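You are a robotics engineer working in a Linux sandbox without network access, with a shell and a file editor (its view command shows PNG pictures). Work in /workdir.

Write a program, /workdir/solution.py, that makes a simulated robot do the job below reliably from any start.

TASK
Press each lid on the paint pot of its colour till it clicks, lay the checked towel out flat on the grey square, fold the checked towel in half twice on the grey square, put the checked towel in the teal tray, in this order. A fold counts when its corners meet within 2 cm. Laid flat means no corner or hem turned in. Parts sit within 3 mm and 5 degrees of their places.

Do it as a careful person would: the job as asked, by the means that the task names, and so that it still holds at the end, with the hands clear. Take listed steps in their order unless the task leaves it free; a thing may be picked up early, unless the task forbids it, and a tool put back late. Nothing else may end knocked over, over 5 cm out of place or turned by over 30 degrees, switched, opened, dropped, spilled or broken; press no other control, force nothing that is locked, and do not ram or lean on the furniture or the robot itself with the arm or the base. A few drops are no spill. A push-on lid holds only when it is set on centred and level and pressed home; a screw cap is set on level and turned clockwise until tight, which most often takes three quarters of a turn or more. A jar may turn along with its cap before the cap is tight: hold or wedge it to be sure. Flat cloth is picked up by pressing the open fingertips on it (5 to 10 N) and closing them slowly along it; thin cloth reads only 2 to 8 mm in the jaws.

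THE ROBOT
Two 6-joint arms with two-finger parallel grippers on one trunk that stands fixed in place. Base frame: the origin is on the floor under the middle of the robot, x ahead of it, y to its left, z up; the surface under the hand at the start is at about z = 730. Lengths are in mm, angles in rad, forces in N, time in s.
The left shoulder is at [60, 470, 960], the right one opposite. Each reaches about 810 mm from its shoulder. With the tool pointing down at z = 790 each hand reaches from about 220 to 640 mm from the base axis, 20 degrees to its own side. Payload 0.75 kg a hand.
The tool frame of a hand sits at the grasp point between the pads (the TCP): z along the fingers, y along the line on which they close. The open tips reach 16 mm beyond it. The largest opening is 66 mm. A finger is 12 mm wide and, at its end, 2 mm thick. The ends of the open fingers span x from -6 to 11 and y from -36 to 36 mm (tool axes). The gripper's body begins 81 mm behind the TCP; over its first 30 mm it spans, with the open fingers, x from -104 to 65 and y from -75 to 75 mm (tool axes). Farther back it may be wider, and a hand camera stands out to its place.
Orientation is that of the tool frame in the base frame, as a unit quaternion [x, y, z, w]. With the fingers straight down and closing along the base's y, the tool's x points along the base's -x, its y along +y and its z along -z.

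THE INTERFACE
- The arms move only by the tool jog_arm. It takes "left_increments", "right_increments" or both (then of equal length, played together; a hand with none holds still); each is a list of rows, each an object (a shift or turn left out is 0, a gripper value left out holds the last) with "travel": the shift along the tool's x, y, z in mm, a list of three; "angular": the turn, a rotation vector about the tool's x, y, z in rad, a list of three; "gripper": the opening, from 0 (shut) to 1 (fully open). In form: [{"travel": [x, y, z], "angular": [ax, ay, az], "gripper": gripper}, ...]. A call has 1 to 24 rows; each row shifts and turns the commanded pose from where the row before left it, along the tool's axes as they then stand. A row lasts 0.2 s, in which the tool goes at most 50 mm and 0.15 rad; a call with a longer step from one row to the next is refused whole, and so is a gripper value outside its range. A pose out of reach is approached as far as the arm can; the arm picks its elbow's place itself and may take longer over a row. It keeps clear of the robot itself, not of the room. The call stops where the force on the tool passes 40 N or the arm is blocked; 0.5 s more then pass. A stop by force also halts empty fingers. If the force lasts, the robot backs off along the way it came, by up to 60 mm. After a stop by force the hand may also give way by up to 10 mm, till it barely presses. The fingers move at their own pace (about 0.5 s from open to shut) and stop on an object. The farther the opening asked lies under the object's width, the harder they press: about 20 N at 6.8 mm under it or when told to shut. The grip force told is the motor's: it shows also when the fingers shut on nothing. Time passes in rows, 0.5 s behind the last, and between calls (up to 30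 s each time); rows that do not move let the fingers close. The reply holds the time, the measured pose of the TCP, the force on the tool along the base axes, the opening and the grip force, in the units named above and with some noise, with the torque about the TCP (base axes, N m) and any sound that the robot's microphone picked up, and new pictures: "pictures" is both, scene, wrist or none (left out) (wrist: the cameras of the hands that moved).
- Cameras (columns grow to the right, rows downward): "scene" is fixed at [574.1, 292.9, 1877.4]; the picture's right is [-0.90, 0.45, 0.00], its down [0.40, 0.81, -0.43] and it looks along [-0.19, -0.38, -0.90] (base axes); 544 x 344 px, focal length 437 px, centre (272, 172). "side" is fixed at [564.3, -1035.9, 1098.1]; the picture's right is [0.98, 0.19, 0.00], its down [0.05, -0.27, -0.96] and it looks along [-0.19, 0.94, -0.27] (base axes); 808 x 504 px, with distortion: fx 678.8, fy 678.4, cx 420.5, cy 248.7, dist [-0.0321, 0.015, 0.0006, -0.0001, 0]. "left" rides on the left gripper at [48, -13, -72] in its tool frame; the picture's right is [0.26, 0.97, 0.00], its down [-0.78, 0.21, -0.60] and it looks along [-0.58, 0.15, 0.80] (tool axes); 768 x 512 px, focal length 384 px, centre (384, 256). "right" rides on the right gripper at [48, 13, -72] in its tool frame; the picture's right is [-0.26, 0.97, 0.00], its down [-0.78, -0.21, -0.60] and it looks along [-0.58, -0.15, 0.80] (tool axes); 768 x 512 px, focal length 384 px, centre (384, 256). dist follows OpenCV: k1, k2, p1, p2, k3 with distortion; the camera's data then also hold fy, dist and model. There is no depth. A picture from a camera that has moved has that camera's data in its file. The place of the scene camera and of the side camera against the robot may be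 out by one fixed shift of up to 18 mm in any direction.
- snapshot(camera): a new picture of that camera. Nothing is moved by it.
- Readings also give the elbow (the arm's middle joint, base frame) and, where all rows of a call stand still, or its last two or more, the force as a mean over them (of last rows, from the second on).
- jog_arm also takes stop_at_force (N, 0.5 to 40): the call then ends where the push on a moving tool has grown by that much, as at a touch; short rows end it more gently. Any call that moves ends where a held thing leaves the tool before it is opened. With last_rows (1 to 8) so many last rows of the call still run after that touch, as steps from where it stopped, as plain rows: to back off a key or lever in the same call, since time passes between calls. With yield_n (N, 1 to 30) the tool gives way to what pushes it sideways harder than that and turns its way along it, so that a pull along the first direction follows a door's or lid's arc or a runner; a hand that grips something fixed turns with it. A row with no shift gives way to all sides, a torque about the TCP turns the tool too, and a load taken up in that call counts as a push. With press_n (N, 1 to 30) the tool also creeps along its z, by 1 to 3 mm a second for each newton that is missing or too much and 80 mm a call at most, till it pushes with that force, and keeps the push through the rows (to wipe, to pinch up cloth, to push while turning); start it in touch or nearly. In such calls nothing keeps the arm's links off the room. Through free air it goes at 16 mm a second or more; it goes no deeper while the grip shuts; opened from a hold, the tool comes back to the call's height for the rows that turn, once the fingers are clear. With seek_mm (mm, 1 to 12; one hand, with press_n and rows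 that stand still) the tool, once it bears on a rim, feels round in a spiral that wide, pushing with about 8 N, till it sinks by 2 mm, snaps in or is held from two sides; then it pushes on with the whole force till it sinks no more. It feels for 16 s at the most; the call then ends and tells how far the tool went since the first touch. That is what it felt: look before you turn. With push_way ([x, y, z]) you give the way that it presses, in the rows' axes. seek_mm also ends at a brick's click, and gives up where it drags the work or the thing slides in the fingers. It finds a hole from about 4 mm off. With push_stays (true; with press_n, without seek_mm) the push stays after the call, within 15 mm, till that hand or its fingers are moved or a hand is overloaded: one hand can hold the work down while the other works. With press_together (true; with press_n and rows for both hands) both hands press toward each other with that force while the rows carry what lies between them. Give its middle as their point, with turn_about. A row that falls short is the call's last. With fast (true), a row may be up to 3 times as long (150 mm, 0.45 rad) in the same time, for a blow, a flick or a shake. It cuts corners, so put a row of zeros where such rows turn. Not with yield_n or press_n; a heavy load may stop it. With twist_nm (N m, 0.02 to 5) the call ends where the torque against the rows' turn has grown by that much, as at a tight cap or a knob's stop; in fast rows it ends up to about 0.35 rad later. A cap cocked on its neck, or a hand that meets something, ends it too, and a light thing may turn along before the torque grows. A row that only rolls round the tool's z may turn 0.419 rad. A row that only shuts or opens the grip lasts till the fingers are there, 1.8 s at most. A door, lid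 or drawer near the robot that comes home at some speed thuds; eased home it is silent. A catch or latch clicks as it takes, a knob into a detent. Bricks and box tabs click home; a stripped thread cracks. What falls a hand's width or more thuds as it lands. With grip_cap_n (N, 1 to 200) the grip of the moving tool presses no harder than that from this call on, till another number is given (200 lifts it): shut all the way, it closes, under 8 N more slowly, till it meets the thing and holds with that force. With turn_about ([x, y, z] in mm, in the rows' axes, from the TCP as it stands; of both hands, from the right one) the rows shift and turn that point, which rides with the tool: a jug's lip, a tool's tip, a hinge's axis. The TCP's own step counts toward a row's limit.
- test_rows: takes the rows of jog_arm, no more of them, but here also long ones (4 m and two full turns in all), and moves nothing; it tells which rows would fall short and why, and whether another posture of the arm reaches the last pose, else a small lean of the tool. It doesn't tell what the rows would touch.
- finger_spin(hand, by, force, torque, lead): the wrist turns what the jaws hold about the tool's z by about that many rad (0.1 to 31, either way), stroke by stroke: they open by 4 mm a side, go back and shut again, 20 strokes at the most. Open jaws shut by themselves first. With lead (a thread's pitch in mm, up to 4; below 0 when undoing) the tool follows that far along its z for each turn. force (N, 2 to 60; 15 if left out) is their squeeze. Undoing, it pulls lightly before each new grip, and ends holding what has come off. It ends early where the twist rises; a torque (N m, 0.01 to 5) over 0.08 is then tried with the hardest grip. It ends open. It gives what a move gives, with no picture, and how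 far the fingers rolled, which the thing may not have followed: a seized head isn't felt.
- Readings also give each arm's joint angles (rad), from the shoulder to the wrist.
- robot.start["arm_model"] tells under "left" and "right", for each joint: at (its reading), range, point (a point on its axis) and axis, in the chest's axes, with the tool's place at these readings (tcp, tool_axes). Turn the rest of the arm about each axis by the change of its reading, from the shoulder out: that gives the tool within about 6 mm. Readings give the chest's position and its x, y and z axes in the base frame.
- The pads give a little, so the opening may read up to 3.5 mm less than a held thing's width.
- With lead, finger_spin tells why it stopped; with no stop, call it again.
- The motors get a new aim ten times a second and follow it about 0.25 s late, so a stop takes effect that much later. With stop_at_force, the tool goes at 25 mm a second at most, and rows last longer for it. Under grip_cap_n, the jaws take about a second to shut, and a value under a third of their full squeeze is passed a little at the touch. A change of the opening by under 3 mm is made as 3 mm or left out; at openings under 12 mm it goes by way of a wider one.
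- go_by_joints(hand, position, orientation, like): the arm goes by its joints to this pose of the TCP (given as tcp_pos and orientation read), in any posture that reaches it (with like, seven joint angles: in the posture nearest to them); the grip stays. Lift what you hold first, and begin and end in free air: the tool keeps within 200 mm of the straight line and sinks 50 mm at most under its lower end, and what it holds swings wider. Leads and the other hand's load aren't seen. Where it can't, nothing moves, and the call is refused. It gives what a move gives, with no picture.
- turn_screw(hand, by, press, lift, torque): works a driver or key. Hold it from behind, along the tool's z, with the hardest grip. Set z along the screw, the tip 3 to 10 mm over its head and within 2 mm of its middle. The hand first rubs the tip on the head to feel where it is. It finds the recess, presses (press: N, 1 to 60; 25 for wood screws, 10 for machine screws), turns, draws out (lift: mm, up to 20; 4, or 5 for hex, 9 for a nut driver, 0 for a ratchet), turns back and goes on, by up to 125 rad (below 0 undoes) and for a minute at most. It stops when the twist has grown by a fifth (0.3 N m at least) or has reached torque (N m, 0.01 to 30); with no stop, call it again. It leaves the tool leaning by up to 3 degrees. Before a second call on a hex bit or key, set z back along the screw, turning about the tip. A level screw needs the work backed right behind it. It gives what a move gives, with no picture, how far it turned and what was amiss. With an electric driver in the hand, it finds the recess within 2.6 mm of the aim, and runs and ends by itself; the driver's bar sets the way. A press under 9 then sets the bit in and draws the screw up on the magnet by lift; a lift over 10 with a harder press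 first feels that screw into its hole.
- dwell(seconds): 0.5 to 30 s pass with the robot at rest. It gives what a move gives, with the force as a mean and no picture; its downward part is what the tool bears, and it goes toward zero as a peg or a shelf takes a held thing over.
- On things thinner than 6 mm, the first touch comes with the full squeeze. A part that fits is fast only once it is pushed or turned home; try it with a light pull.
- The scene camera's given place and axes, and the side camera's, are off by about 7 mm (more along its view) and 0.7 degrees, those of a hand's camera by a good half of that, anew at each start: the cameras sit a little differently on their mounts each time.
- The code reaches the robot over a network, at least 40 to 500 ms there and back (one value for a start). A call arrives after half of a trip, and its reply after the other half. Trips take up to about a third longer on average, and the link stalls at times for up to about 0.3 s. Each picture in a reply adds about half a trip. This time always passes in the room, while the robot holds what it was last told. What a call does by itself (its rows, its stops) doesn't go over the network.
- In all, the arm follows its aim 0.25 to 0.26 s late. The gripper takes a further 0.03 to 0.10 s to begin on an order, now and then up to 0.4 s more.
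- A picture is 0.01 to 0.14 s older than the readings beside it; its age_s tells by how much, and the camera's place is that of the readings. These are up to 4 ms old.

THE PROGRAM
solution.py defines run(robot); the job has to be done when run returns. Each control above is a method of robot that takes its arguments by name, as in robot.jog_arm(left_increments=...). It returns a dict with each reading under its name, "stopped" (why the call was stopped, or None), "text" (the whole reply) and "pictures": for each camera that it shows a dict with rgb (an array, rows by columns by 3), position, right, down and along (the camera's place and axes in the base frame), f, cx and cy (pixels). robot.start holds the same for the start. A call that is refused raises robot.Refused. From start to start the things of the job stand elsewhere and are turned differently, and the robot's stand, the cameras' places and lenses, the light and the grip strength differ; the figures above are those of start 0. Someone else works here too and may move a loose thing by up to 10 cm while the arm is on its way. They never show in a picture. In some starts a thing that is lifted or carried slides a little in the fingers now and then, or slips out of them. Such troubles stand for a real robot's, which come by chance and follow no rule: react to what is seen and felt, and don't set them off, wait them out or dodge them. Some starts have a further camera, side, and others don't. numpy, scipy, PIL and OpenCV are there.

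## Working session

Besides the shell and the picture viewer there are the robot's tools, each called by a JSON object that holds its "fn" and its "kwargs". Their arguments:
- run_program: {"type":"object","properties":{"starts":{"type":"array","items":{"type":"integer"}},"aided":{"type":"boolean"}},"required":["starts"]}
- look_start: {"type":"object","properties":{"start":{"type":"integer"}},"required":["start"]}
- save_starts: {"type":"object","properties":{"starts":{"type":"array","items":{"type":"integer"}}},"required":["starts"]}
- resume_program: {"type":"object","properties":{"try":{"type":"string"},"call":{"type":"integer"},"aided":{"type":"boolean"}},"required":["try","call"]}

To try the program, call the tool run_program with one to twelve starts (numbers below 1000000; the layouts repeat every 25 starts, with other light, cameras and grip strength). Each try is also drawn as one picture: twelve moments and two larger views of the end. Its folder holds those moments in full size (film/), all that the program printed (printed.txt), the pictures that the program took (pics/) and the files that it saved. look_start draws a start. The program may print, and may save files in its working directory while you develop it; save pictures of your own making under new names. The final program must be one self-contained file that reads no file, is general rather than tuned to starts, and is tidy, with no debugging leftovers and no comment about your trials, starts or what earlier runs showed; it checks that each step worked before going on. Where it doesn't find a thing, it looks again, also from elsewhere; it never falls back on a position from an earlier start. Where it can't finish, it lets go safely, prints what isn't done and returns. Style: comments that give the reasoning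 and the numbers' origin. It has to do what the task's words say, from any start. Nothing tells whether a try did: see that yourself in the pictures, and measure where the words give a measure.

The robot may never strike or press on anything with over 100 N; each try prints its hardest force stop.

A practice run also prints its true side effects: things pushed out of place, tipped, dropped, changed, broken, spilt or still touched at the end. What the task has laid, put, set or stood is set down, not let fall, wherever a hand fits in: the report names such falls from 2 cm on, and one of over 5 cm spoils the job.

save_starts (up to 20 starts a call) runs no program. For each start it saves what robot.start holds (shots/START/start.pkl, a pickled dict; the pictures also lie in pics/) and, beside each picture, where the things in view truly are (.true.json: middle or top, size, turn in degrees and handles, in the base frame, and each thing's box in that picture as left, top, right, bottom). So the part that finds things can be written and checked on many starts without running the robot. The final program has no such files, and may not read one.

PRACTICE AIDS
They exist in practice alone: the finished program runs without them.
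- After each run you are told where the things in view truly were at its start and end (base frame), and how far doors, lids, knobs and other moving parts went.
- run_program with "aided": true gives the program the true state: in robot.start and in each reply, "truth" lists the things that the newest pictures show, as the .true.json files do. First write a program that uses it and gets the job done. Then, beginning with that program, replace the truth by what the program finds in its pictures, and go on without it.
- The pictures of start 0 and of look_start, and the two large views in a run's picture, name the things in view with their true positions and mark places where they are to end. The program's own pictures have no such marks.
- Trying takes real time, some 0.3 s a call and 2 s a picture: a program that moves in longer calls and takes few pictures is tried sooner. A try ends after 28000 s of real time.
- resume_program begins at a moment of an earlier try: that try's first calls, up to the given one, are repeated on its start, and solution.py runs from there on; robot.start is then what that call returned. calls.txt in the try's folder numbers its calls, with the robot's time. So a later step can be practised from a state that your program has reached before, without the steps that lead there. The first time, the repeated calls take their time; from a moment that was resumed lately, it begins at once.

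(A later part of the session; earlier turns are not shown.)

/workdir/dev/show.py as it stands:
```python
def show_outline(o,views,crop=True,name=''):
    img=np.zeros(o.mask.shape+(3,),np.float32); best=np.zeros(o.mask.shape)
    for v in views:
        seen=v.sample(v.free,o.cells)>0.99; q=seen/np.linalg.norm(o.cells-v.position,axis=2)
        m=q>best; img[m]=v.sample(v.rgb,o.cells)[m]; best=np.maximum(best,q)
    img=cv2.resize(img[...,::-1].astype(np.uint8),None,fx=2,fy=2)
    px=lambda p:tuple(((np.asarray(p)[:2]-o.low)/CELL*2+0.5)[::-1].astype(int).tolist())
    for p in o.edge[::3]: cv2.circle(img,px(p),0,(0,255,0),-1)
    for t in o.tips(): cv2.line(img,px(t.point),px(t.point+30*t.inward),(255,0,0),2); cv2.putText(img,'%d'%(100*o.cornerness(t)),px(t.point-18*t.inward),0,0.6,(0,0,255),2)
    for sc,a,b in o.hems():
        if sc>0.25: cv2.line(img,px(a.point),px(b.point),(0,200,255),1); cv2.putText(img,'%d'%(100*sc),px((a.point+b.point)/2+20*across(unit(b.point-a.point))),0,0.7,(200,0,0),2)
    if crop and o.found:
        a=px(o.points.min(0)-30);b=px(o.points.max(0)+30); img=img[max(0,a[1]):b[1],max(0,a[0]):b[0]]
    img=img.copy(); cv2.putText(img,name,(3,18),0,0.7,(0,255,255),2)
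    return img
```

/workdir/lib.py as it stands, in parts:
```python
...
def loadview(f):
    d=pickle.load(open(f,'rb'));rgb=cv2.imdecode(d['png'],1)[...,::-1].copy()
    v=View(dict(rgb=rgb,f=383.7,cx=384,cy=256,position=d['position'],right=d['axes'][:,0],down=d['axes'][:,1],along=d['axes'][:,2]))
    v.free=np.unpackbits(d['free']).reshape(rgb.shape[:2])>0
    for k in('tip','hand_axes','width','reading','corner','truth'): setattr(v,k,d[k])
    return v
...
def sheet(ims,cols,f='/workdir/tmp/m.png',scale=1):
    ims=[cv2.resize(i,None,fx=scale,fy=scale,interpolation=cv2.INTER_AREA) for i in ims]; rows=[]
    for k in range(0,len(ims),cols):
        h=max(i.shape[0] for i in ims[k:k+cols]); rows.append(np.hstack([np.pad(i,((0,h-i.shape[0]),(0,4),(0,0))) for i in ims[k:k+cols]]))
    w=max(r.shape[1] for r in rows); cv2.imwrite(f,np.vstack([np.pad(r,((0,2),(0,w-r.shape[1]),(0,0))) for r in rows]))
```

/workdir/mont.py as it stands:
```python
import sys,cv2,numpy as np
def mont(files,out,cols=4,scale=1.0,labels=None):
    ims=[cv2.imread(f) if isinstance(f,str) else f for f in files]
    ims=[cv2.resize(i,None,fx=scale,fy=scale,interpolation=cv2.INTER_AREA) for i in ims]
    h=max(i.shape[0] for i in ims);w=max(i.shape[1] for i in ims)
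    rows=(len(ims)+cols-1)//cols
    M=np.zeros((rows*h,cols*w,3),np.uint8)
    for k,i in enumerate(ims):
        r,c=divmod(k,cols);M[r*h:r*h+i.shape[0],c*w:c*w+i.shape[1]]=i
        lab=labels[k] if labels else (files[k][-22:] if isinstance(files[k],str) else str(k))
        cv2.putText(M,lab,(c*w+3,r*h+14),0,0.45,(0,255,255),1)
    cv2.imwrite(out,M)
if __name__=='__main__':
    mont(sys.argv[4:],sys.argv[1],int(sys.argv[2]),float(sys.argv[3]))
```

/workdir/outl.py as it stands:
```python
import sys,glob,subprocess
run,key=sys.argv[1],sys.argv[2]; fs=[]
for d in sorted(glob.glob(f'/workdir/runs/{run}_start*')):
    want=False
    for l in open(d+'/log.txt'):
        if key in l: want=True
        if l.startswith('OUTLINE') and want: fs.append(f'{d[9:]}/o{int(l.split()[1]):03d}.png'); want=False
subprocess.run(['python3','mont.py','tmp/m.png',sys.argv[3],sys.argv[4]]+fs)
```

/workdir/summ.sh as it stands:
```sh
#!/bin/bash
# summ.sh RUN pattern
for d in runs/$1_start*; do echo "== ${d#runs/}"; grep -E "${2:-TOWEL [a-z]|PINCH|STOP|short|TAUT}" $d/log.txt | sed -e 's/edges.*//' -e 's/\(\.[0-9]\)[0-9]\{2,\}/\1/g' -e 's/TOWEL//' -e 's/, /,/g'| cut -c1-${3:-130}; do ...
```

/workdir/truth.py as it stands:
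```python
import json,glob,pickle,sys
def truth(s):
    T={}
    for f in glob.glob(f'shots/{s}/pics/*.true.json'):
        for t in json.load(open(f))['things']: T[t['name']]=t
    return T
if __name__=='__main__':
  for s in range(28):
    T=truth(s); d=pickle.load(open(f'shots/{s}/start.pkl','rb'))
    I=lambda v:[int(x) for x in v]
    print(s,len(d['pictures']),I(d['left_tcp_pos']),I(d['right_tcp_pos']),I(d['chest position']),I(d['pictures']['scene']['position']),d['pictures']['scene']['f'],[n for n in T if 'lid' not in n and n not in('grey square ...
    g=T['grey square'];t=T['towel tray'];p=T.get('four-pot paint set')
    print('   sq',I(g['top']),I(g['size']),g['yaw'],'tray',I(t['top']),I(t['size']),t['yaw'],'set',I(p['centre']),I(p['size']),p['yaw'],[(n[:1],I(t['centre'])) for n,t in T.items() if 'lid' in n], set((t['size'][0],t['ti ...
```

```bash
cd /workdir && ./summ.sh 027 'TOWEL [a-z]|PINCH|STOP|short|TAUT|HEMS|SHAPE|UNFIN' 170
```

```text
== 027_start0
SHAPE [275. 395.] off [-100.3 -104.4 -128.1 -157.7] dent 62.1 wave 35.9 area 0.28 [  53.3 -282.1] [263.2   0.6]
HEMS [] []
PINCH left [ 93.1 -72.6] at [ 1.6 -1.2] 6.6 16.2
#36  drawn [[27,537,31],[83,503,1],[139,260,1],[68,427,1]] 0.28 792.0 
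SHAPE [275. 395.] off [ -30.1 -117.7 -243.4 -108.8] dent 21.5 wave 45.6 area 0.31 [ 12.8 262.3] [222.5 574. ]
HEMS [0.41] []
PINCH left [161.2 305.1] at [-0.9  1.9] 3.6 14.2
#56  drawn [[71,104,1],[164,269,1],[88,540,44],[91,447,1]] 0.31 777.0 
PINCH right [ 82.6 152.5] at [-0.3  1.2] 2.7 19.7
TAUT 433 [ 9.8  9.9  9.9  9.9 10.6 12.7 14.  16.7 19.7]
#77  diag [[83,-8,241],[95,177,67],[88,493,251],[89,326,107]] 0.12 984.0 
#85  ears [[277,-27,2],[103,170,12],[336,453,2],[155,315,4]] 0.58 753.0 
SHAPE [275. 395.] off [-245.3  -17.1  129.5  -17.3] dent 37.0 wave 76.9 area 0.58 [105.5 -28.6] [356.7 451.9]
HEMS [0.14,0.75] [0.9]
PINCH left [199.5 300.2] at [ 0.3 -1.1] 2.1 19.9
PINCH right [255.   21.6] at [3.7 1.4] 3.0 20.1
TAUT 317 [12.1 14.5 14.2 18.8 23.7]
#116  hem [[132,33,301],[138,63,88],[138,415,83],[137,384,272]] 0.15 1039.0 
#119  laid [[48,42,25],[245,61,1],[269,424,1],[50,396,1]] 0.73 758.0 
#121 lay_by_hem/smooth_down/press l t=260/699 [226.1 315.5 732.1] roll 1.1 lean 11 F [ 4 -7  5] w 50.4 0.6  left hand out of reach,approached as far as the arm can: row 9
#125  smoothed [[44,5,3],[227,50,1],[287,413,1],[14,376,6]] 0.82 755.0 
SHAPE [275. 395.] off [-51.5 -62.3 -27.9  15.7] dent 18.7 wave 25.2 area 0.82 [21.5  3.2] [295.9 413.5]
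HEMS [0.05,0.91,0.0] [0.92]
PINCH left [ 53.  349.5] at [0.7 1.7] 2.1 19.9
SHAPE [275. 395.] off [-52.  -30.3 -21.2  -5.5] dent 21.6 wave 20.9 area 0.84 [21.7 37.2] [288.5 419.5]
HEMS [0.03,0.87,0.0] [0.98]
PINCH left [ 50.4 357.5] at [-0.7  0.3] 2.4 19.9
PINCH right [44.5 73.1] at [-3.2  4.7] 3.0 19.2
TAUT 287 [ 6.7 18.4]
#174  hem [[138,50,282],[183,47,133],[150,366,114],[144,389,272]] 0.17 1061.0 
#177  laid [[25,42,9],[234,28,4],[180,363,1],[32,365,3]] 0.6 770.0 
#179 lay_by_hem/smooth_down/press l t=377/900 [230.3 274.8 731. ] roll 0.8 lean 10 F [ 7 -6  6] w 50.1 0.1  left hand out of reach,approached as far as the arm can: row 8
#181 lay_by_hem/smooth_down/press r t=386/920 [228.2 -30.9 735.7] roll -0.2 lean 11 F [4 7 8] w 49.8 0.4  right hand out of reach,approached as far as the arm can: row 8 
#183  smoothed [[9,17,7],[221,17,4],[188,363,1],[29,370,1]] 0.71 767.0 
SHAPE [275. 395.] off [-47.3 -49.  -68.2 -35.6] dent 25.0 wave 28.2 area 0.72 [21.5  8.5] [269.4 372.5]
HEMS [0.0,0.82,0.0] [0.88]
PINCH left [ 62.8 332.6] at [-2.2 -0.5] 2.7 18.1
#203  drawn [[97,379,1],[32,205,1],[76,476,1],[83,538,1]] 0.41 789.0 
SHAPE [275. 395.] off [ -35.4 -152.6 -104.   -86.3] dent 49.3 wave 47.7 area 0.38 [ 30.1 194.6] [201.5 558.7]
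HEMS [0.0,0.0,0.0] []
PINCH left [ 42.9 240.1] at [ 2.1 -0.5] 2.7 19.6
#224  drawn [[135,415,5],[88,514,5],[57,304,1],[104,186,8]] 0.35 786.0 
PINCH right [ 78.2 227.1] at [0.  3.6] 2.4 20.0
TAUT 388 [11.3 10.5  9.8  9.9  9.5  9.8 10.1 10.1 12.4 13.8 16.9]
#247  diag [[135,310,44],[92,402,203],[49,138,67],[87,-28,219]] 0.32 971.0 
#255  ears [[139,368,2],[276,462,1],[86,154,6],[315,46,1]] 0.56 756.0 
SHAPE [275. 395.] off [ -30.6  -26.5   -2.  -181.6] dent 33.8 wave 53.7 area 0.56 [91.4 48.1] [327.5 477.5]
HEMS [0.07,0.86,0.0] [0.88]
PINCH left [265.3 432.2] at [1.1 0.1] 2.1 20.3
PINCH right [133.7 182.5] at [0.7 5.1] 2.7 15.7
TAUT 296 [12.1 11.8 19.8]
#286  hem [[144,405,84],[154,386,329],[132,44,315],[175,32,84]] 0.16 1059.0 
#288 spread/lay_by_hem/carry r t=616/1500 [251.1 -12.6 749.2] roll -1.3 lean 5 F [1 0 2] w 2.7 16.1  right hand out of reach,approached as far as the arm can: row 21 (row
#288 spread/lay_by_hem/carry l t=616/1500 [244. 267. 743.] roll 0.5 lean 11 F [ 1 -1  1] w 2.1 20.3  right hand out of reach,approached as far as the arm can: row 21 (row
#289  laid [[250,408,3],[50,367,43],[42,44,40],[287,19,7]] 0.77 773.0 
#291 lay_by_hem/smooth_down/press l t=621/1520 [226.9 281.5 732. ] roll 0.5 lean 11 F [ 5 -6  8] w 49.8 0.1  left hand out of reach,approached as far as the arm can: row 
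#292 lay_by_hem/smooth_down/press r t=622/1524 [250.9 -12.9 748.1] roll -1.3 lean 5 F [1 2 5] w 2.7 16.3  right hand out of reach,approached as far as the arm can: row 1 
#293 lay_by_hem/smooth_down/press r t=624/1530 [250.9 -12.5 746.9] roll -1.2 lean 5 F [1 1 1] w 49.8 0.0  right hand out of reach,approached as far as the arm can: row 2 
#295  smoothed [[242,420,7],[19,408,1],[25,28,7],[288,32,7]] 0.89 762.0 
SHAPE [275. 395.] off [-15.6  -2.  -31.9 -26.4] dent 10.0 wave 25.6 area 0.89 [21.5 28. ] [292.8 421.9]
HEMS [0.87,0.85] [0.87,0.94]
PINCH left [ 47.5 374.6] at [ 2.2 -0.8] 2.4 19.8
PINCH right [51.8 72. ] at [-1.9 -0.8] 3.3 19.5
TAUT 318 [10.8 10.4 17.2 22.1]
#327  hem [[171,420,120],[139,388,294],[137,57,315],[199,33,111]] 0.2 1048.0 
#330  laid [[230,421,6],[41,386,8],[50,59,35],[257,36,8]] 0.65 765.0 
#332 lay_by_hem/smooth_down/press l t=701/1695 [223.6 311.8 731.2] roll 0.0 lean 7 F [ 5 -8  5] w 51.6 2.7  left hand out of reach,approached as far as the arm can: row 9
#336  smoothed [[230,426,5],[13,391,1],[14,30,13],[255,38,8]] 0.79 759.0 
SHAPE [275. 395.] off [-25.6 -44.5 -15.9 -58.8] dent 4.9 wave 7.3 area 0.78 [21.5 28. ] [258.5 428.2]
HEMS [0.89,0.87] [0.93,0.99]
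PINCH left [ 43.9 359.4] at [0.1 0.6] 2.7 20.6
PINCH right [41.1 87. ] at [-1.6  0.6] 2.1 20.2
TAUT 289 [11.5 14.8 21.7]
#367  hem [[171,398,145],[140,370,299],[127,50,266],[177,35,122]] 0.26 1055.0 
#370  laid [[205,387,2],[42,354,19],[31,39,10],[272,21,7]] 0.71 770.0 
#376  smoothed [[225,388,1],[7,375,1],[-15,7,2],[255,0,7]] 0.89 761.0 
SHAPE [275. 395.] off [ -8.4 -33.  -38.2 -43.8] dent 10.9 wave 23.6 area 0.82 [20.  -4.9] [260. 391.]
HEMS [0.81,0.93] [0.85,1.11]
PINCH left [ 42.8 348.7] at [1.7 0.7] 9.9 12.8
PINCH right [42.6 52.5] at [-0.8  4.9] 2.1 20.0
TAUT 297 [11.3 18.8]
#406  hem [[186,415,131],[147,392,274],[123,53,255],[182,37,121]] 0.26 1045.0 
#409  laid [[232,394,4],[47,358,1],[13,75,1],[250,19,7]] 0.68 765.0 
#411 lay_by_hem/smooth_down/press l t=867/2105 [222.8 287.6 731. ] roll -0.5 lean 8 F [ 4 -4  7] w 50.7 0.6  left hand out of reach,approached as far as the arm can: row 
#413 lay_by_hem/smooth_down/press r t=871/2120 [233.3 -25.2 735.1] roll 0.2 lean 7 F [ 4  7 10] w 49.8 0.0  right hand out of reach,approached as far as the arm can: row 
#415  smoothed [[233,409,5],[16,361,1],[-2,64,1],[257,18,9]] 0.8 759.0 
SHAPE [275. 395.] off [-45.3 -41.3 -23.5 -42.9] dent 15.1 wave 32.1 area 0.78 [21.5 17.5] [263.4 410.1]
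HEMS [0.87,0.85] [0.87,0.87]
PINCH left [226.4  50.6] at [ 0.2 -0.5] 2.1 19.9
#439  drawn [[152,228,1],[67,100,1],[89,437,1],[77,542,17]] 0.44 769.0 
PINCH right [ 66.9 147.4] at [0.5 0.3] 2.4 20.0
TAUT 430 [ 9.4  9.7 10.8  8.1 10.8 12.6 14.5 17.4]
#459  diag [[67,157,43],[116,1,217],[103,311,70],[81,497,215]] 0.22 969.0 
#467  ears [[73,136,7],[286,-26,1],[138,285,5],[289,431,1]] 0.58 759.0 
SHAPE [275. 395.] off [-206.9   -7.6  106.8  -43.5] dent 39.4 wave 72.0 area 0.61 [ 77.6 -27. ] [330.5 429.7]
HEMS [0.86,0.86,0.14] [0.88,0.91]
PINCH left [297.6 386.3] at [ 0.6 -0.2] 2.4 19.8
PINCH right [122.9 144.5] at [2.4 5.3] 11.4 15.3
TAUT 317 [10.9 11.  11.1 19.5]
#497  hem [[140,43,330],[149,48,68],[168,424,87],[140,385,289]] 0.17 1060.0 
#500  laid [[49,53,49],[280,24,1],[292,413,6],[44,390,8]] 0.89 779.0 
#502 lay_by_hem/smooth_down/press l t=1053/2655 [223.5 309.6 731.3] roll 0.1 lean 8 F [ 4 -7  8] w 50.4 1.1  left hand out of reach,approached as far as the arm can: row 
#504 lay_by_hem/smooth_down/press r t=1056/2671 [238.6 -18.2 735.7] roll -0.2 lean 10 F [ 4  9 12] w 50.4 0.2  right hand out of reach,approached as far as the arm can: r
#506  smoothed [[10,29,11],[273,32,1],[273,418,6],[4,416,7]] 0.96 741.0 
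SHAPE [275. 395.] off [ -3.1 -12.9  -5.7 -19.9] dent 9.0 wave 3.1 area 0.94 [23. 31.] [285.5 425.5]
#516  flat [[10,29,11],[273,32,1],[273,418,6],[4,416,7]] 0.96 741.0 
PINCH left [152.3 387.5] at [-2.1  1.5] 2.1 20.2
PINCH right [155.2  66.9] at [-1.7 -0.3] 2.1 20.2
#530  hung1 [[126,28,3],[150,36,40],[154,421,38],[139,422,2]] 0.14 884.0 
#534 run/fold_lengthwise/release_crease l t=1117/2831 [247.4 296.8 741.8] roll 1.3 lean 1 F [ 6 -1 -4] w 14.1 0.2  left hand out of reach,approached as far as the arm can
#534 run/fold_lengthwise/release_crease r t=1117/2831 [247.2 -27.4 742.7] roll -0.9 lean 1 F [ 9  9 -5] w 14.4 0.1  left hand out of reach,approached as far as the arm ca
#536  fold1 [[165,23,1],[180,21,18],[182,407,10],[179,410,1]] 0.48 753.0 
#541 outline/view_of/travel l t=1131/2852 [ 274.2   15.3 1094.3] roll -4.0 lean 4 F [-1  4 -2] w 65.7 0.1  left hand out of reach,approached as far as the arm can: row 4 
SHAPE [137.5 395. ] off [ -2.  -13.8   1.8 -10.6] dent 17.1 wave 12.2 area 0.92 [72.5 16. ] [207.5 413.5]
PINCH left [142.5 214.5] at [ 3.1 -2.4] 3.6 20.1
#553  hung2 [[188,197,17],[161,197,34],[186,229,32],[191,208,13]] 0.07 955.0 
#557  laid2 [[163,25,1],[130,46,6],[181,66,2],[177,42,11]] 0.27 774.0 
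#561  fold2 [[162,23,1],[130,46,6],[182,66,1],[178,39,10]] 0.29 761.0 
SHAPE [137.5 197.5] off [ 5.7 28.1 20.9  1.8] dent 22.4 wave 28.6 area 1.16 [22.4 23.8] [206.4 255.9]
PINCH right [105.4  62.8] at [-3.5 -0. ] 2.4 19.9
#574  hung3 [[197,1,5],[104,53,179],[183,65,1],[179,35,10]] 0.22 941.0 
#577  laid3 [[496,-73,5],[398,-256,5],[221,80,1],[212,-15,1]] 0.56 769.0 
#580  tray [[496,-73,5],[402,-255,5],[221,80,1],[212,-15,1]] 0.56 767.0 
== 027_start1
SHAPE [275. 395.] off [ -40.5 -138.5 -193.  -127.5] dent 59.3 wave 34.5 area 0.26 [  14.2 -270. ] [191.    0.7]
HEMS [0.0,0.0] []
PINCH left [ 58.  -41.6] at [ 2.6 -5.2] 4.2 13.7
#42  drawn [[126,536,38],[92,499,13],[149,221,7],[26,285,6]] 0.33 782.0 
SHAPE [275. 395.] off [-168.5  -69.8  -49.1 -190.4] dent 14.5 wave 57.6 area 0.35 [-36.7 220.6] [154.7 556.9]
HEMS [0.28,0.12] []
PINCH left [  3.7 323.1] at [-0.2 -1.4] 3.0 14.3
#62  drawn [[41,190,1],[96,146,14],[80,522,1],[70,494,21]] 0.38 783.0 
PINCH right [123.2 188. ] at [ 0.6 -0.7] 2.6 14.8
TAUT 345 [11.9 11.2 14.6 19.7]
#78  diag [[46,46,185],[84,15,252],[84,342,57],[76,391,219]] 0.27 983.0 
#86  ears [[183,15,1],[248,-31,5],[95,328,1],[233,374,4]] 0.53 757.0 
SHAPE [275. 395.] off [   1.2 -154.4    0.7  -96.1] dent 18.8 wave 38.9 area 0.56 [ 97.3 -36.1] [343.2 404.2]
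HEMS [0.5,0.53,0.32] [0.59,0.72]
PINCH left [139.5 313. ] at [-0.7  0.2] 2.5 14.9
PINCH right [208.   59.7] at [1.8 7. ] 4.0 15.5
TAUT 255 [17.5 23.5]
#112  hem [[130,39,313],[150,49,238],[142,365,315],[249,312,119]] 0.22 1050.0 
#115  laid [[36,29,40],[79,30,1],[42,345,24],[273,296,28]] 0.44 781.0 
#121  smoothed [[3,5,6],[62,3,1],[4,349,13],[148,360,14]] 0.49 769.0 
SHAPE [275. 395.] off [ -48.3 -151.3  -56.3  -91.5] dent 5.0 wave 21.7 area 0.51 [-2.2 -0.1] [207.2 362.2]
HEMS [0.09,0.52,0.5,0.07] [0.58,0.57]
PINCH left [160.6 326.5] at [-0.2  0.5] 2.9 14.9
SHAPE [275. 395.] off [ -34.2 -140.6  -61.4  -93.1] dent 17.6 wave 23.8 area 0.51 [-0.7  4.6] [211.1 365.5]
HEMS [0.07,0.73,0.55,0.05] [0.75,0.69]
PINCH left [ 52.  333.8] at [ 0.7 -0.8] 2.3 14.6
#156  drawn [[80,148,1],[32,228,1],[100,546,31],[88,499,1]] 0.3 771.0 
PINCH right [123.5 183.1] at [-1.1  4. ] 2.7 14.2
TAUT 427 [11.1 11.9  9.1 10.8 10.6 10.8 11.7 12.7 13.2 14.8 19. ]
#179  diag [[93,-42,242],[95,137,85],[108,483,224],[103,271,69]] 0.14 981.0 
#187  ears [[256,-45,7],[119,122,2],[264,440,12],[121,267,10]] 0.42 753.0 
SHAPE [275. 395.] off [12060.9  7775.3   453.3  3284.9] dent 9372.3 wave 79.9 area 0.43 [119.5 -49.3] [295.5 441.8]
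HEMS [0.84,0.17] [0.86]
PINCH left [283.9 385.2] at [-0.5 -1. ] 3.5 12.5
PINCH right [168.2 144.3] at [2.4 2.7] 2.3 14.6
TAUT 298 [11.7 12.  13.4 17.3 25.1]
#216  hem [[190,32,78],[136,34,291],[121,391,295],[148,368,132]] 0.15 1055.0 
#219  laid [[291,38,2],[47,35,8],[25,386,6],[192,351,1]] 0.65 774.0 
#225  smoothed [[279,18,1],[4,12,1],[18,385,7],[192,350,1]] 0.77 774.0 
SHAPE [275. 395.] off [-45.    6.2 -52.7 -84.8] dent 20.2 wave 30.8 area 0.76 [-0.7  8.5] [278. 388.]
HEMS [0.44,0.0,0.47] [0.45,0.48]
PINCH left [ 54.9 353.2] at [1.2 1.7] 3.2 13.7
PINCH right [36.9 48.9] at [0.8 0.1] 2.6 14.4
TAUT 329 [10.9 11.  12.  13.6 18.2]
#256  hem [[175,31,92],[134,37,314],[155,406,284],[142,406,119]] 0.11 1049.0 
#259  laid [[252,37,1],[43,50,28],[52,400,9],[169,386,1]] 0.6 772.0 
#265  smoothed [[260,36,1],[0,34,1],[32,403,1],[169,387,1]] 0.77 751.0 
SHAPE [275. 395.] off [ -7.9 -29.4 -32.6 -70.8] dent 11.8 wave 34.0 area 0.77 [-5.2 23.5] [259.9 411.7]
HEMS [0.73,0.05,0.0,0.57] [0.74,0.62]
PINCH left [161.6 363.5] at [ 0.4 -0.4] 12.1 13.2
PINCH right [229.4  67.2] at [0.9 2.6] 2.5 15.1
TAUT 303 [11.9 16.5 23.4]
#294  hem [[192,75,281],[145,59,84],[186,438,117],[194,397,279]] 0.15 1047.0 
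#297  laid [[314,52,1],[42,70,1],[183,425,1],[277,386,2]] 0.73 759.0 
#303  smoothed [[339,21,1],[71,73,3],[198,424,1],[286,381,5]] 0.78 749.0 
SHAPE [275. 395.] off [   2.1    9.1   -8.9 -110.8] dent 13.5 wave 48.8 area 0.80 [70. 19.] [345.5 445. ]
HEMS [0.15,0.0,0.6] [0.72]
PINCH left [197.4 400.9] at [ 1.8 -0.1] 2.3 14.3
PINCH right [110.6 103.8] at [0.6 2.3] 2.5 14.2
TAUT 323 [12.3 12.1 13.2 17.5 22.3]
#335  hem [[167,49,85],[142,29,281],[137,404,261],[181,418,147]] 0.18 1044.0 
#338  laid [[253,38,1],[59,28,1],[71,406,1],[206,386,1]] 0.67 764.0 
#344  smoothed [[266,45,1],[14,17,1],[32,406,1],[194,396,1]] 0.84 754.0 
SHAPE [275. 395.] off [ -5.4 -32.7 -16.9 -44. ] dent 20.3 wave 23.9 area 0.85 [-3.7 19. ] [265.8 425.4]
HEMS [0.73,0.09,0.62] [0.76,0.67]
PINCH left [42.3 54.2] at [-1.3 -1. ] 2.6 14.8
#365  drawn [[89,448,8],[91,533,26],[123,227,5],[124,147,1]] 0.45 786.0 
PINCH right [137.5 177.4] at [2.9 2.9] 2.2 14.1
TAUT 416 [ 9.8 12.6 10.8 10.4 12.1 12.2 12.3 16.5 18.9]
#386  diag [[94,291,60],[92,469,229],[134,124,75],[107,-10,250]] 0.23 989.0 
#394  ears [[92,289,1],[319,410,9],[148,74,1],[289,-22,1]] 0.57 754.0 
SHAPE [275. 395.] off [-177.7  -38.2  103.7  -47.4] dent 50.9 wave 66.1 area 0.59 [ 92.3 -43.8] [327.2 410.2]
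HEMS [0.57,0.13] [0.59]
PINCH left [135.5 275.4] at [-2.6  0.7] 2.5 14.5
PINCH right [277.8  11.2] at [2.5 4.1] 2.5 14.4
TAUT 299 [15.2 19.5 27.6]
#421  hem [[141,403,301],[177,378,78],[211,23,137],[130,47,291]] 0.2 1055.0 
#424  laid [[46,384,11],[289,371,1],[216,1,1],[37,35,12]] 0.73 768.0 
#430  smoothed [[15,392,1],[287,377,1],[211,9,1],[10,1,1]] 0.87 748.0 
SHAPE [275. 395.] off [ -4.6 -48.7 -19.6   1.9] dent 5.8 wave 10.5 area 0.89 [ 3.8 -1.9] [287.  392.5]
HEMS [0.67,0.79] [0.74,0.89]
PINCH left [ 47.  360.2] at [ 0.7 -0.3] 2.6 14.6
#453 lay_by_hem/take/pinch r t=831/2248 [266.7 -40.5 741.3] roll -0.5 lean 1 F [ 1  0 -3] w 0.0 3.0 STOP  the held thing left the tool; the commanded
PINCH right [37.2 48.9] at [0.8 0.5] 0.0 3.0
PINCH right [47.9 50.3] at [0.2 3.8] 2.3 14.6
TAUT 302 [11.3 17.3 24.1]
#467  hem [[138,402,295],[191,390,79],[167,16,108],[134,44,279]] 0.2 1042.0 
#470  laid [[39,386,9],[285,382,1],[215,16,1],[41,35,7]] 0.73 760.0 
#476  smoothed [[10,398,1],[279,388,2],[214,19,1],[1,9,1]] 0.93 757.0 
SHAPE [275. 395.] off [  4.7 -29.7 -17.7   6.7] dent 12.9 wave 9.0 area 0.94 [-5.   2.7] [280.9 402.7]
HEMS [0.71,0.8] [0.79,0.87]
PINCH left [ 42.1 367.4] at [-1.4 -0.6] 2.5 14.4
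PINCH right [37.7 65.3] at [-2.   0.8] 2.0 14.5
TAUT 317 [10.9 11.9 13.8 18.3]
#506  hem [[137,413,295],[198,411,81],[143,47,61],[136,41,270]] 0.15 1038.0 
#509  laid [[32,400,8],[274,411,1],[281,19,1],[70,43,1]] 0.81 759.0 
#515  smoothed [[6,418,1],[274,397,1],[239,8,1],[26,43,1]] 0.94 751.0 
SHAPE [275. 395.] off [ -4.1 -27.4  -2.8   0.8] dent 19.0 wave 24.5 area 0.95 [-9.5  7. ] [274.8 421. ]
HEMS [0.85,0.49] [0.93,0.51]
PINCH left [241.9 366.5] at [-0.3  1.8] 2.5 15.2
PINCH right [223.7  57.9] at [2.  2.9] 2.7 15.2
TAUT 316 [11.8 11.1 14.9 20.2]
#545  hem [[180,401,86],[188,413,286],[180,34,317],[180,45,94]] 0.15 1048.0 
#548  laid [[92,415,1],[305,401,6],[302,40,6],[126,33,1]] 0.77 756.0 
#552 lay_by_hem/smooth_down/press r t=1005/2804 [524.1 -35.9 736.3] roll 0.1 lean 40 F [-3  2  5] w 49.8 0.0  right hand out of reach,approached as far as the arm can: ro
#554  smoothed [[109,431,1],[345,414,1],[323,25,1],[121,43,1]] 0.89 747.0 
UNFINISHED the towel does not lie flat
== 027_start3
SHAPE [275. 395.] off [-146.8 -154.   -88.4 -196.6] dent 36.7 wave 32.4 area 0.23 [  16.4 -253.8] [253.7   3.8]
HEMS [0.27,0.0] []
PINCH left [ 49.9 -59.7] at [ 1.6 -2.2] 6.2 24.5
#36  drawn [[52,491,6],[75,469,18],[63,210,1],[136,361,2]] 0.25 779.0 
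SHAPE [275. 395.] off [  83.   -34.7 -181.7 -163.3] dent 135.4 wave 41.7 area 0.27 [ 23.9 206.7] [163.9 556.9]
HEMS [0.21,0.0,0.12] []
PINCH left [ 82.1 246.4] at [0.8 0.2] 2.7 15.6
#57  drawn [[-5,109,1],[78,187,8],[112,494,11],[63,419,1]] 0.44 766.0 
PINCH right [ 18.6 149.5] at [1.4 3.1] 2.4 16.4
TAUT 418 [10.   9.3  9.5 10.5 10.1 12.6 14.7 19.3]
#77  diag [[107,-1,214],[104,161,74],[112,445,212],[55,322,54]] 0.2 975.0 
#80 spread/show_ears/carry r t=176/440 [420.3  61.4 826. ] roll -11.0 lean 11 F [-3 -2  0] w 2.4 16.8  right hand out of reach,approached as far as the arm can: row 3 (ro
#80 spread/show_ears/carry l t=176/440 [424.4 460.2 820.9] roll -0.6 lean 1 F [-4 -2  1] w 2.7 16.7  right hand out of reach,approached as far as the arm can: row 3 (row 
#86  ears [[167,-11,6],[118,136,10],[177,443,1],[67,306,4]] 0.4 769.0 
SHAPE [275. 395.] off [-169.4 -187.3  362.7  327.3] dent 348.6 wave 74.9 area 0.40 [ 71.6 -16.9] [246.2 441.7]
HEMS [0.07,0.8] [0.81]
PINCH left [112.2 296.1] at [ 0.9 -0.9] 0.0 26.1
PINCH left [110.2 285. ] at [ 1.6 -1.9] 2.7 16.4
PINCH right [204.7  20. ] at [-1.6  5. ] 2.4 16.8
TAUT 347 [10.2 10.1  8.7  9.2  8.9 10.  13.7 18. ]
#126  hem [[122,45,333],[143,14,175],[168,368,76],[136,408,291]] 0.22 1063.0 
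#129  laid [[29,68,53],[216,62,1],[246,396,1],[35,428,4]] 0.61 783.0 
#135  smoothed [[-32,44,1],[219,58,1],[245,400,1],[3,427,1]] 0.8 762.0 
SHAPE [275. 395.] off [  6.9 -50.7 -40.5 -35.3] dent 14.6 wave 29.0 area 0.80 [-21.5  32.5] [246.9 425.5]
HEMS [0.35,0.81] [0.95]
PINCH left [ 28.4 383.8] at [ 3.1 -1.7] 9.7 14.3
PINCH right [-2.1 75.6] at [-0.8  2.5] 2.2 16.6
TAUT 318 [10.   7.4 12.8 18.1]
#167  hem [[163,66,273],[173,8,101],[160,389,66],[128,395,288]] 0.12 1045.0 
#170  laid [[48,52,1],[234,12,1],[257,400,1],[30,391,7]] 0.73 759.0 
#176  smoothed [[6,18,1],[234,12,1],[259,401,1],[-2,404,2]] 0.9 757.0 
SHAPE [275. 395.] off [ -7.5 -37.6  -3.  -13.1] dent 8.2 wave 7.5 area 0.90 [-2.7 11.8] [264.5 407.4]
HEMS [0.9,0.86] [1.04,0.98]
PINCH left [224.6 370.1] at [ 0.5 -1.1] 2.7 16.4
PINCH right [225.   61.2] at [1.2 2.6] 2.4 17.0
TAUT 318 [ 9.9 10.1 13.  17.9]
#208  hem [[148,18,103],[157,49,276],[200,409,318],[130,396,98]] 0.24 1051.0 
#211  laid [[103,10,2],[276,66,1],[312,406,20],[72,392,2]] 0.78 758.0 
#217  smoothed [[103,18,2],[322,46,1],[340,420,2],[69,401,2]] 0.93 751.0 
SHAPE [275. 395.] off [-11.7 -36.1   5.3   5.5] dent 12.6 wave 24.7 area 0.94 [72.5 16.3] [348.5 424. ]
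HEMS [0.54,0.94] [1.12]
PINCH left [102.7 367.8] at [ 0.4 -1.5] 2.2 16.6
PINCH right [111.4  64.5] at [0.4 3.5] 2.7 17.1
TAUT 315 [ 9.  14.  15.6 20.5]
#247  hem [[123,42,297],[170,40,113],[174,412,73],[159,395,261]] 0.16 1040.0 
#250  laid [[32,46,23],[236,45,1],[276,415,5],[80,409,3]] 0.73 763.0 
#256  smoothed [[2,24,5],[242,39,1],[275,410,6],[48,414,3]] 0.88 757.0 
SHAPE [275. 395.] off [-31.3  -7.6  -6.6 -22.6] dent 14.2 wave 25.4 area 0.89 [ 2.5 19. ] [287.  413.5]
HEMS [0.5,0.83] [0.53,0.94]
PINCH left [37. 52.] at [ 1.1 -4.3] 2.4 17.0
#279  drawn [[91,538,18],[61,331,1],[112,82,1],[12,161,4]] 0.45 760.0 
PINCH right [107.  127.5] at [-0.4  2.2] 2.7 16.9
TAUT 432 [ 8.8  9.5  9.2  9.6  9.6  8.4 12.6 15.7]
#299  diag [[89,503,220],[91,295,93],[88,-9,242],[80,152,60]] 0.16 975.0 
#307  ears [[279,459,1],[120,278,1],[296,-2,3],[71,134,1]] 0.54 756.0 
SHAPE [275. 395.] off [-200.3  -44.   101.1  -49.2] dent 20.9 wave 71.2 area 0.55 [76.8 -4.6] [302.  459.8]
HEMS [0.38] []
PINCH left [118.4 144.6] at [ 0.7 -1.7] 0.0 9.2
PINCH left [124.5 140.7] at [ 0.4 -0.2] 2.2 17.0
#335  drawn [[212,194,1],[84,267,2],[109,403,12],[86,534,49]] 0.44 779.0 
SHAPE [275. 395.] off [-113.6  -87.2   39.2 -108.5] dent 56.0 wave 34.3 area 0.44 [  8.2 178. ] [214.5 554. ]
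HEMS [0.41,0.1] []
PINCH left [173.1 219.1] at [ 3.  -1.2] 2.7 16.7
#359  drawn [[99,531,35],[59,376,1],[102,68,7],[138,204,1]] 0.51 767.0 
PINCH right [ 89.7 116. ] at [-0.4  0.8] 2.7 15.8
TAUT 441 [ 8.2  9.6  9.4  9.6 12.8 13.5 14.1 19.6]
#379  diag [[103,511,249],[100,326,72],[78,-8,238],[79,171,74]] 0.14 980.0 
#387  ears [[318,451,24],[124,319,1],[269,-18,2],[84,158,1]] 0.58 754.0 
SHAPE [275. 395.] off [-184.5  -31.7   97.7  -70.3] dent 35.7 wave 57.2 area 0.58 [ 89.9 -18.1] [328.7 449.1]
HEMS [0.53,0.06] [0.55]
PINCH left [304.  404.2] at [ 1.4 -0.3] 2.4 15.8
#409 take/pinch/press r t=822/1915 [358.6 196.1 732.8] roll -0.4 lean 43 F [2 4 4] w 48.9 0.1  right hand out of reach,approached as far as the arm can: row 3 (row 3: joi
#410 take/pinch/press r t=825/1928 [358.8 196.7 732.7] roll -0.6 lean 44 F [2 5 8] w 2.4 16.7  right hand out of reach,approached as far as the arm can: row 2 (row 2: joi
PINCH right [135.7 172.9] at [1.3 0.3] 2.4 16.6
TAUT 302 [10.9 13.8 19.8]
#418  hem [[151,376,274],[174,314,76],[161,49,175],[166,39,293]] 0.15 1065.0 
#421  laid [[73,351,1],[259,310,12],[172,36,9],[72,37,11]] 0.48 774.0 
#427  smoothed [[40,399,1],[254,312,12],[107,-15,2],[61,29,4]] 0.55 768.0 
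SHAPE [275. 395.] off [ -54.  -123.9   33.3  -32. ] dent 59.7 wave 27.2 area 0.53 [ 24.3 -12.1] [261.  398.4]
HEMS [0.77,0.02] [0.88]
PINCH left [212.3 294.1] at [ 1.  -2.1] 2.2 16.9
PINCH right [99.  31.8] at [0.4 2.9] 3.0 16.4
TAUT 296 [10.3 12.3 19.2]
#456  hem [[140,351,62],[173,396,313],[204,34,310],[187,58,266]] 0.2 1048.0 
#459 spread/lay_by_hem/carry r t=921/2287 [383.3  84.4 875. ] roll -12.4 lean 13 F [-3 -3  1] w 2.7 16.6  right hand out of reach,approached as far as the arm can: row 5 
#459 spread/lay_by_hem/carry l t=921/2287 [394.4 366.8 864.6] roll -0.7 lean 1 F [-3  1  0] w 2.2 17.0  right hand out of reach,approached as far as the arm can: row 5 (r
#460  laid [[44,361,1],[179,380,151],[204,37,153],[184,54,113]] 0.32 888.0 
#466  smoothed [[55,358,1],[243,325,12],[256,34,10],[176,7,20]] 0.48 773.0 
SHAPE [275. 395.] off [  -2.  -136.4  -86.8  -95.8] dent 23.0 wave 51.6 area 0.47 [ 56.1 -18.3] [270.8 359.5]
HEMS [0.25,0.28] []
PINCH left [ 86.5 324.8] at [-1.  -0.7] 2.7 17.2
#484  drawn [[97,535,36],[101,364,10],[56,64,2],[51,186,1]] 0.34 769.0 
PINCH right [ 72.2 108.9] at [-0.3  2.6] 2.4 17.1
TAUT 435 [10.4  9.2  9.3 10.8 11.9 13.9 17. ]
#503  diag [[99,514,248],[115,306,88],[89,-9,255],[107,176,66]] 0.13 985.0 
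#511  ears [[330,426,13],[144,258,1],[266,-45,4],[106,111,1]] 0.49 752.0 
SHAPE [275. 395.] off [-227.   -40.7   82.2  -79.2] dent 8.1 wave 68.6 area 0.49 [111.3 -39.2] [339.7 430.9]
HEMS [0.62,0.24] [0.62]
PINCH left [304.7 380.5] at [-1.3 -1.9] 2.4 16.3
PINCH right [162.4 150.8] at [1.1 3. ] 2.4 16.7
TAUT 304 [ 9.6  8.8  9.  14.2 21.8]
#540  hem [[135,347,286],[194,356,57],[166,1,77],[151,24,279]] 0.12 1042.0 
#543  laid [[83,336,1],[308,370,13],[262,-10,4],[59,31,5]] 0.83 766.0 
#549  smoothed [[66,342,1],[287,365,13],[249,-17,4],[-2,35,1]] 0.91 752.0 
SHAPE [275. 395.] off [-17.7 -15.1   2.2 -18.6] dent 29.0 wave 24.8 area 0.92 [  1.1 -18.1] [302.  401.5]
HEMS [0.82,0.64,0.12] [0.94,0.66]
PINCH left [255.3 339.1] at [ 0.6 -1.1] 2.4 17.4
PINCH right [237.4  37.5] at [3.2 1.2] 2.2 15.6
TAUT 315 [ 8.4 11.2 14.7 19.6]
#581  hem [[159,408,86],[192,405,311],[171,35,280],[157,39,73]] 0.12 1045.0 
#584  laid [[75,417,1],[308,399,16],[283,36,1],[76,34,1]] 0.78 751.0 
#590  smoothed [[85,428,1],[345,406,12],[329,26,2],[71,44,1]] 0.95 743.0 
UNFINISHED the towel does not lie flat
== 027_start5
SHAPE [275. 395.] off [  15.4 -131.  -274.     7.5] dent 102.8 wave 47.9 area 0.25 [  -6.9 -293.9] [197.2 -24.7]
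HEMS [0.08] []
PINCH left [ 33.8 -74.4] at [ 2.8 -0.8] 4.9 15.5
#38  drawn [[105,538,18],[66,522,1],[77,234,1],[103,357,1]] 0.28 787.0 
SHAPE [275. 395.] off [ -47.2 -100.5 -112.6 -189.7] dent 59.5 wave 23.9 area 0.29 [ 11.  215.7] [153.3 573.9]
HEMS [0.34] []
PINCH left [ 56.5 257.3] at [ 1.8 -1.8] 2.1 18.0
#61  drawn [[107,151,24],[68,199,1],[131,568,18],[44,477,1]] 0.38 767.0 
PINCH right [111.2 204.6] at [1.5 1.9] 2.8 17.5
TAUT 362 [10.1 10.3 10.7 10.8 13.3 15.2 19.4]
#80  diag [[97,-6,260],[95,122,34],[121,457,149],[100,313,116]] 0.16 993.0 
#88  ears [[268,-14,1],[112,83,11],[219,447,1],[151,314,10]] 0.57 754.0 
SHAPE [275. 395.] off [-133.7  -29.3  146.3  -86. ] dent 86.9 wave 73.7 area 0.59 [105.6 -12.2] [314. 448.]
HEMS [0.17,0.43,0.02,0.0] [0.53]
PINCH left [234.9 406.1] at [-1.3  0.5] 2.8 17.1
PINCH right [145.5 112.6] at [ 2.9 -0.4] 0.0 5.0
PINCH right [144.6 127.4] at [0.1 2.2] 2.4 17.0
TAUT 303 [10.6 15.3 21.5]
#123  hem [[138,25,76],[141,54,311],[138,397,325],[170,393,88]] 0.16 1055.0 
#126  laid [[262,-11,8],[46,52,31],[36,381,37],[266,374,1]] 0.77 770.0 
#132  smoothed [[244,-32,8],[8,20,15],[25,385,9],[280,355,1]] 0.88 762.0 
SHAPE [275. 395.] off [ -2.7 -46.3  -0.2 -10.2] dent 8.6 wave 19.3 area 0.89 [ 11.2 -33.5] [290.  389.5]
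HEMS [0.82,0.75] [0.94,0.86]
PINCH left [246.6 325.7] at [ 0.7 -0.5] 0.0 25.9
PINCH left [259.  307.7] at [0.9 2. ] 2.4 17.0
PINCH right [225.2   5.1] at [-0.4 -0.2] 2.4 16.7
TAUT 313 [ 9.6 12.3 15.  19.9]
#172  hem [[196,31,309],[141,39,97],[188,411,81],[185,409,313]] 0.18 1056.0 
#175 spread/lay_by_hem/carry r t=326/795 [459.9 -22.6 799.7] roll 0.2 lean 0 F [-4 -4  0] w 2.4 16.7  right hand out of reach,approached as far as the arm can: row 10 (ro
#175 spread/lay_by_hem/carry l t=326/795 [459.  281.1 792.6] roll -0.7 lean 1 F [-5  1  1] w 2.4 17.2  right hand out of reach,approached as far as the arm can: row 10 (r
#176  laid [[268,31,77],[77,39,11],[53,423,4],[258,397,80]] 0.73 818.0 
#182  smoothed [[319,67,1],[77,39,11],[54,423,2],[322,391,1]] 0.83 765.0 
#183 find/park/travel r t=337/814 [482.7 -52.5 826.6] roll 0.8 lean 1 F [-2 -1 -1] w 66.1 0.0  right hand out of reach,approached as far as the arm can: row 1 (row 1: the
SHAPE [275. 395.] off [  7.9 -54.9 -42.3  -2.4] dent 15.0 wave 42.2 area 0.85 [50. 28.] [327. 424.]
HEMS [0.2,0.86] [0.94]
PINCH left [ 84.2 388.6] at [-1.1 -2.2] 2.4 16.8
PINCH right [90.6 83.1] at [-1.3  4.7] 2.4 16.2
TAUT 304 [10.6 15.8 24.3]
#210  hem [[156,43,77],[144,56,304],[140,403,323],[205,400,93]] 0.16 1053.0 
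#213  laid [[283,6,1],[53,52,22],[38,389,36],[262,399,1]] 0.77 766.0 
#219  smoothed [[278,1,5],[16,20,12],[10,390,23],[267,395,1]] 0.95 753.0 
SHAPE [275. 395.] off [ -5.6  -7.5   6.5 -20.2] dent 9.6 wave 7.8 area 0.96 [ 9.1 -2. ] [283.2 401.4]
#229  flat [[278,1,5],[16,20,12],[10,390,23],[267,395,1]] 0.95 753.0 
PINCH left [148.2 360.4] at [-0.9 -0.8] 2.4 17.2
PINCH right [150.2  35. ] at [0.8 0.8] 2.4 16.8
#243  hung1 [[222,7,78],[110,15,28],[126,394,2],[157,388,39]] 0.21 889.0 
#249  fold1 [[168,12,11],[193,29,1],[221,410,1],[185,405,3]] 0.57 755.0 
SHAPE [137.5 395. ] off [-2.8 15.6  7.2 16.9] dent 16.1 wave 14.9 area 1.12 [63.5 10.3] [224.  416.5]
PINCH left [144.7 213.6] at [ 2.1 -0.2] 2.1 17.3
#262  hung2 [[172,195,21],[156,198,1],[161,230,1],[142,228,50]] 0.1 956.0 
#266  laid2 [[234,66,7],[108,44,1],[135,56,1],[139,82,1]] 0.3 777.0 
#270  fold2 [[236,81,7],[110,48,1],[136,66,1],[142,91,1]] 0.31 776.0 
SHAPE [137.5 197.5] off [ 13.    0.4 -19.5  93.2] dent 29.7 wave 29.4 area 1.23 [18.2 13.5] [239.2 269.2]
PINCH right [67.2 82. ] at [1.5 4.2] 3.1 17.1
#283  hung3 [[148,86,76],[85,61,136],[55,61,113],[48,43,50]] 0.13 952.0 
#286  laid3 [[449,-118,11],[417,-188,5],[376,-184,5],[377,-110,5]] 0.22 780.0 
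#289  tray [[446,-119,8],[417,-188,5],[376,-184,5],[377,-110,5]] 0.22 782.0 
#290 outline/view_of/travel r t=530/1293 [ 559.2 -347.5  752.4] roll 9.1 lean 9 F [-7 -2  1] w 66.1 0.1 STOP  the force on the tool passed its limit at 4
```

```bash
cd /workdir && python3 outl.py 027 'smoothed' 7 0.42 && ls runs/027_start0/film | head -20
```

```text
00_0s.png
01_98s.png
02_188s.png
03_409s.png
04_606s.png
05_697s.png
06_863s.png
07_981s.png
08_1059s.png
09_1152s.png
10_1194s.png
11_1214s.png
```

View /workdir/tmp/m.png

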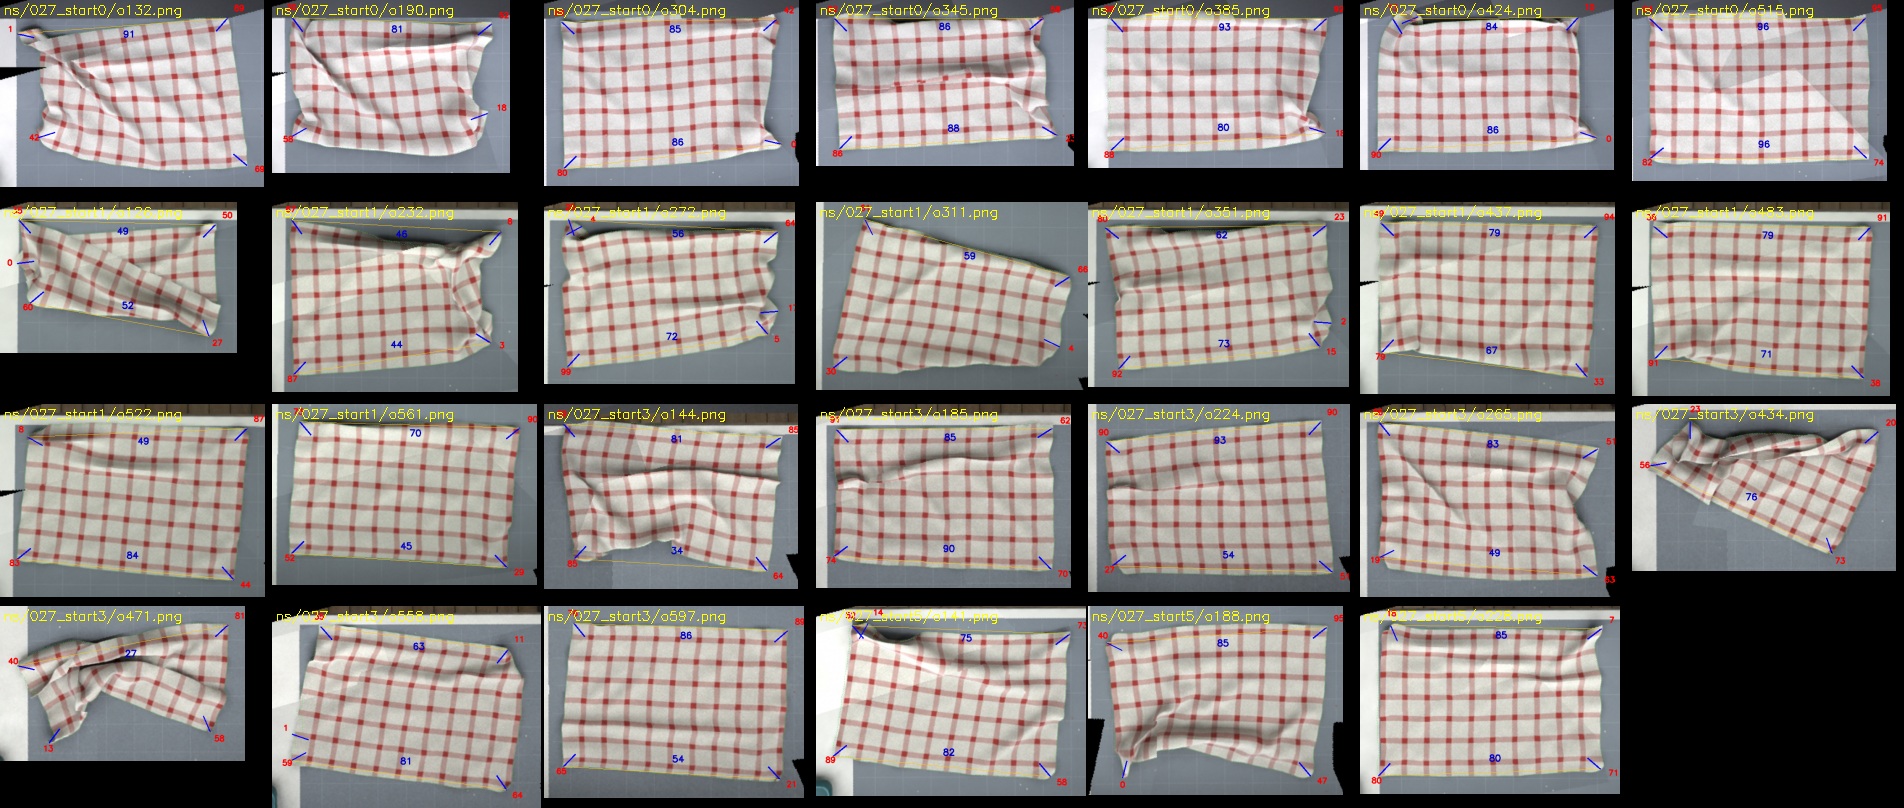

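```bash
cd /workdir && ls runs/027_start3/ | head -80 | tr '\n' ' '; cat > tmp/t41.py <<'E'
from lib import *
import re
def near(run,n):
    fs=sorted(glob.glob(f'runs/{run}/v*.pkl')); return min(fs,key=lambda f:abs(int(re.search(r'v(\d+)_',f).group(1))-n))
ims=[loadview(near(r,n)).rgb[...,::-1] for r,n in [('027_start3',188),('027_start3',195),('027_start3',227),('027_start3',235),('027_start0',348),('027_start0',355)]]
sheet(ims,3,scale=0.85)
E
python3 -c "exec(open('tmp/t41.py').read())"
```

```text
calls.txt film film.png log.txt o023.png o025.png o042.png o044.png o059.png o061.png o091.png o093.png o101.png o109.png o144.png o146.png o154.png o185.png o187.png o195.png o224.png o226.png o234.png o265.png o267.png o281.png o283.png o314.png o316.png o324.png o337.png o344.png o346.png o361.png o363.png o394.png o396.png o404.png o434.png o436.png o444.png o471.png o473.png o486.png o488.png o516.png o518.png o526.png o558.png o560.png o568.png o597.png pics printed.txt solution.py v002_left.pkl v004_left.pkl v006_left.pkl v008_left.pkl v010_left.pkl v012_right.pkl v014_right.pkl v016_right.pkl v018_right.pkl v020_right.pkl v023_left.pkl v025_left.pkl v040_left.pkl v042_left.pkl v044_left.pkl v059_right.pkl v061_right.pkl v089_left.pkl v091_left.pkl v093_left.pkl v101_left.pkl v109_right.pkl v138_left.pkl v140_left.pkl v142_left.pkl 
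```

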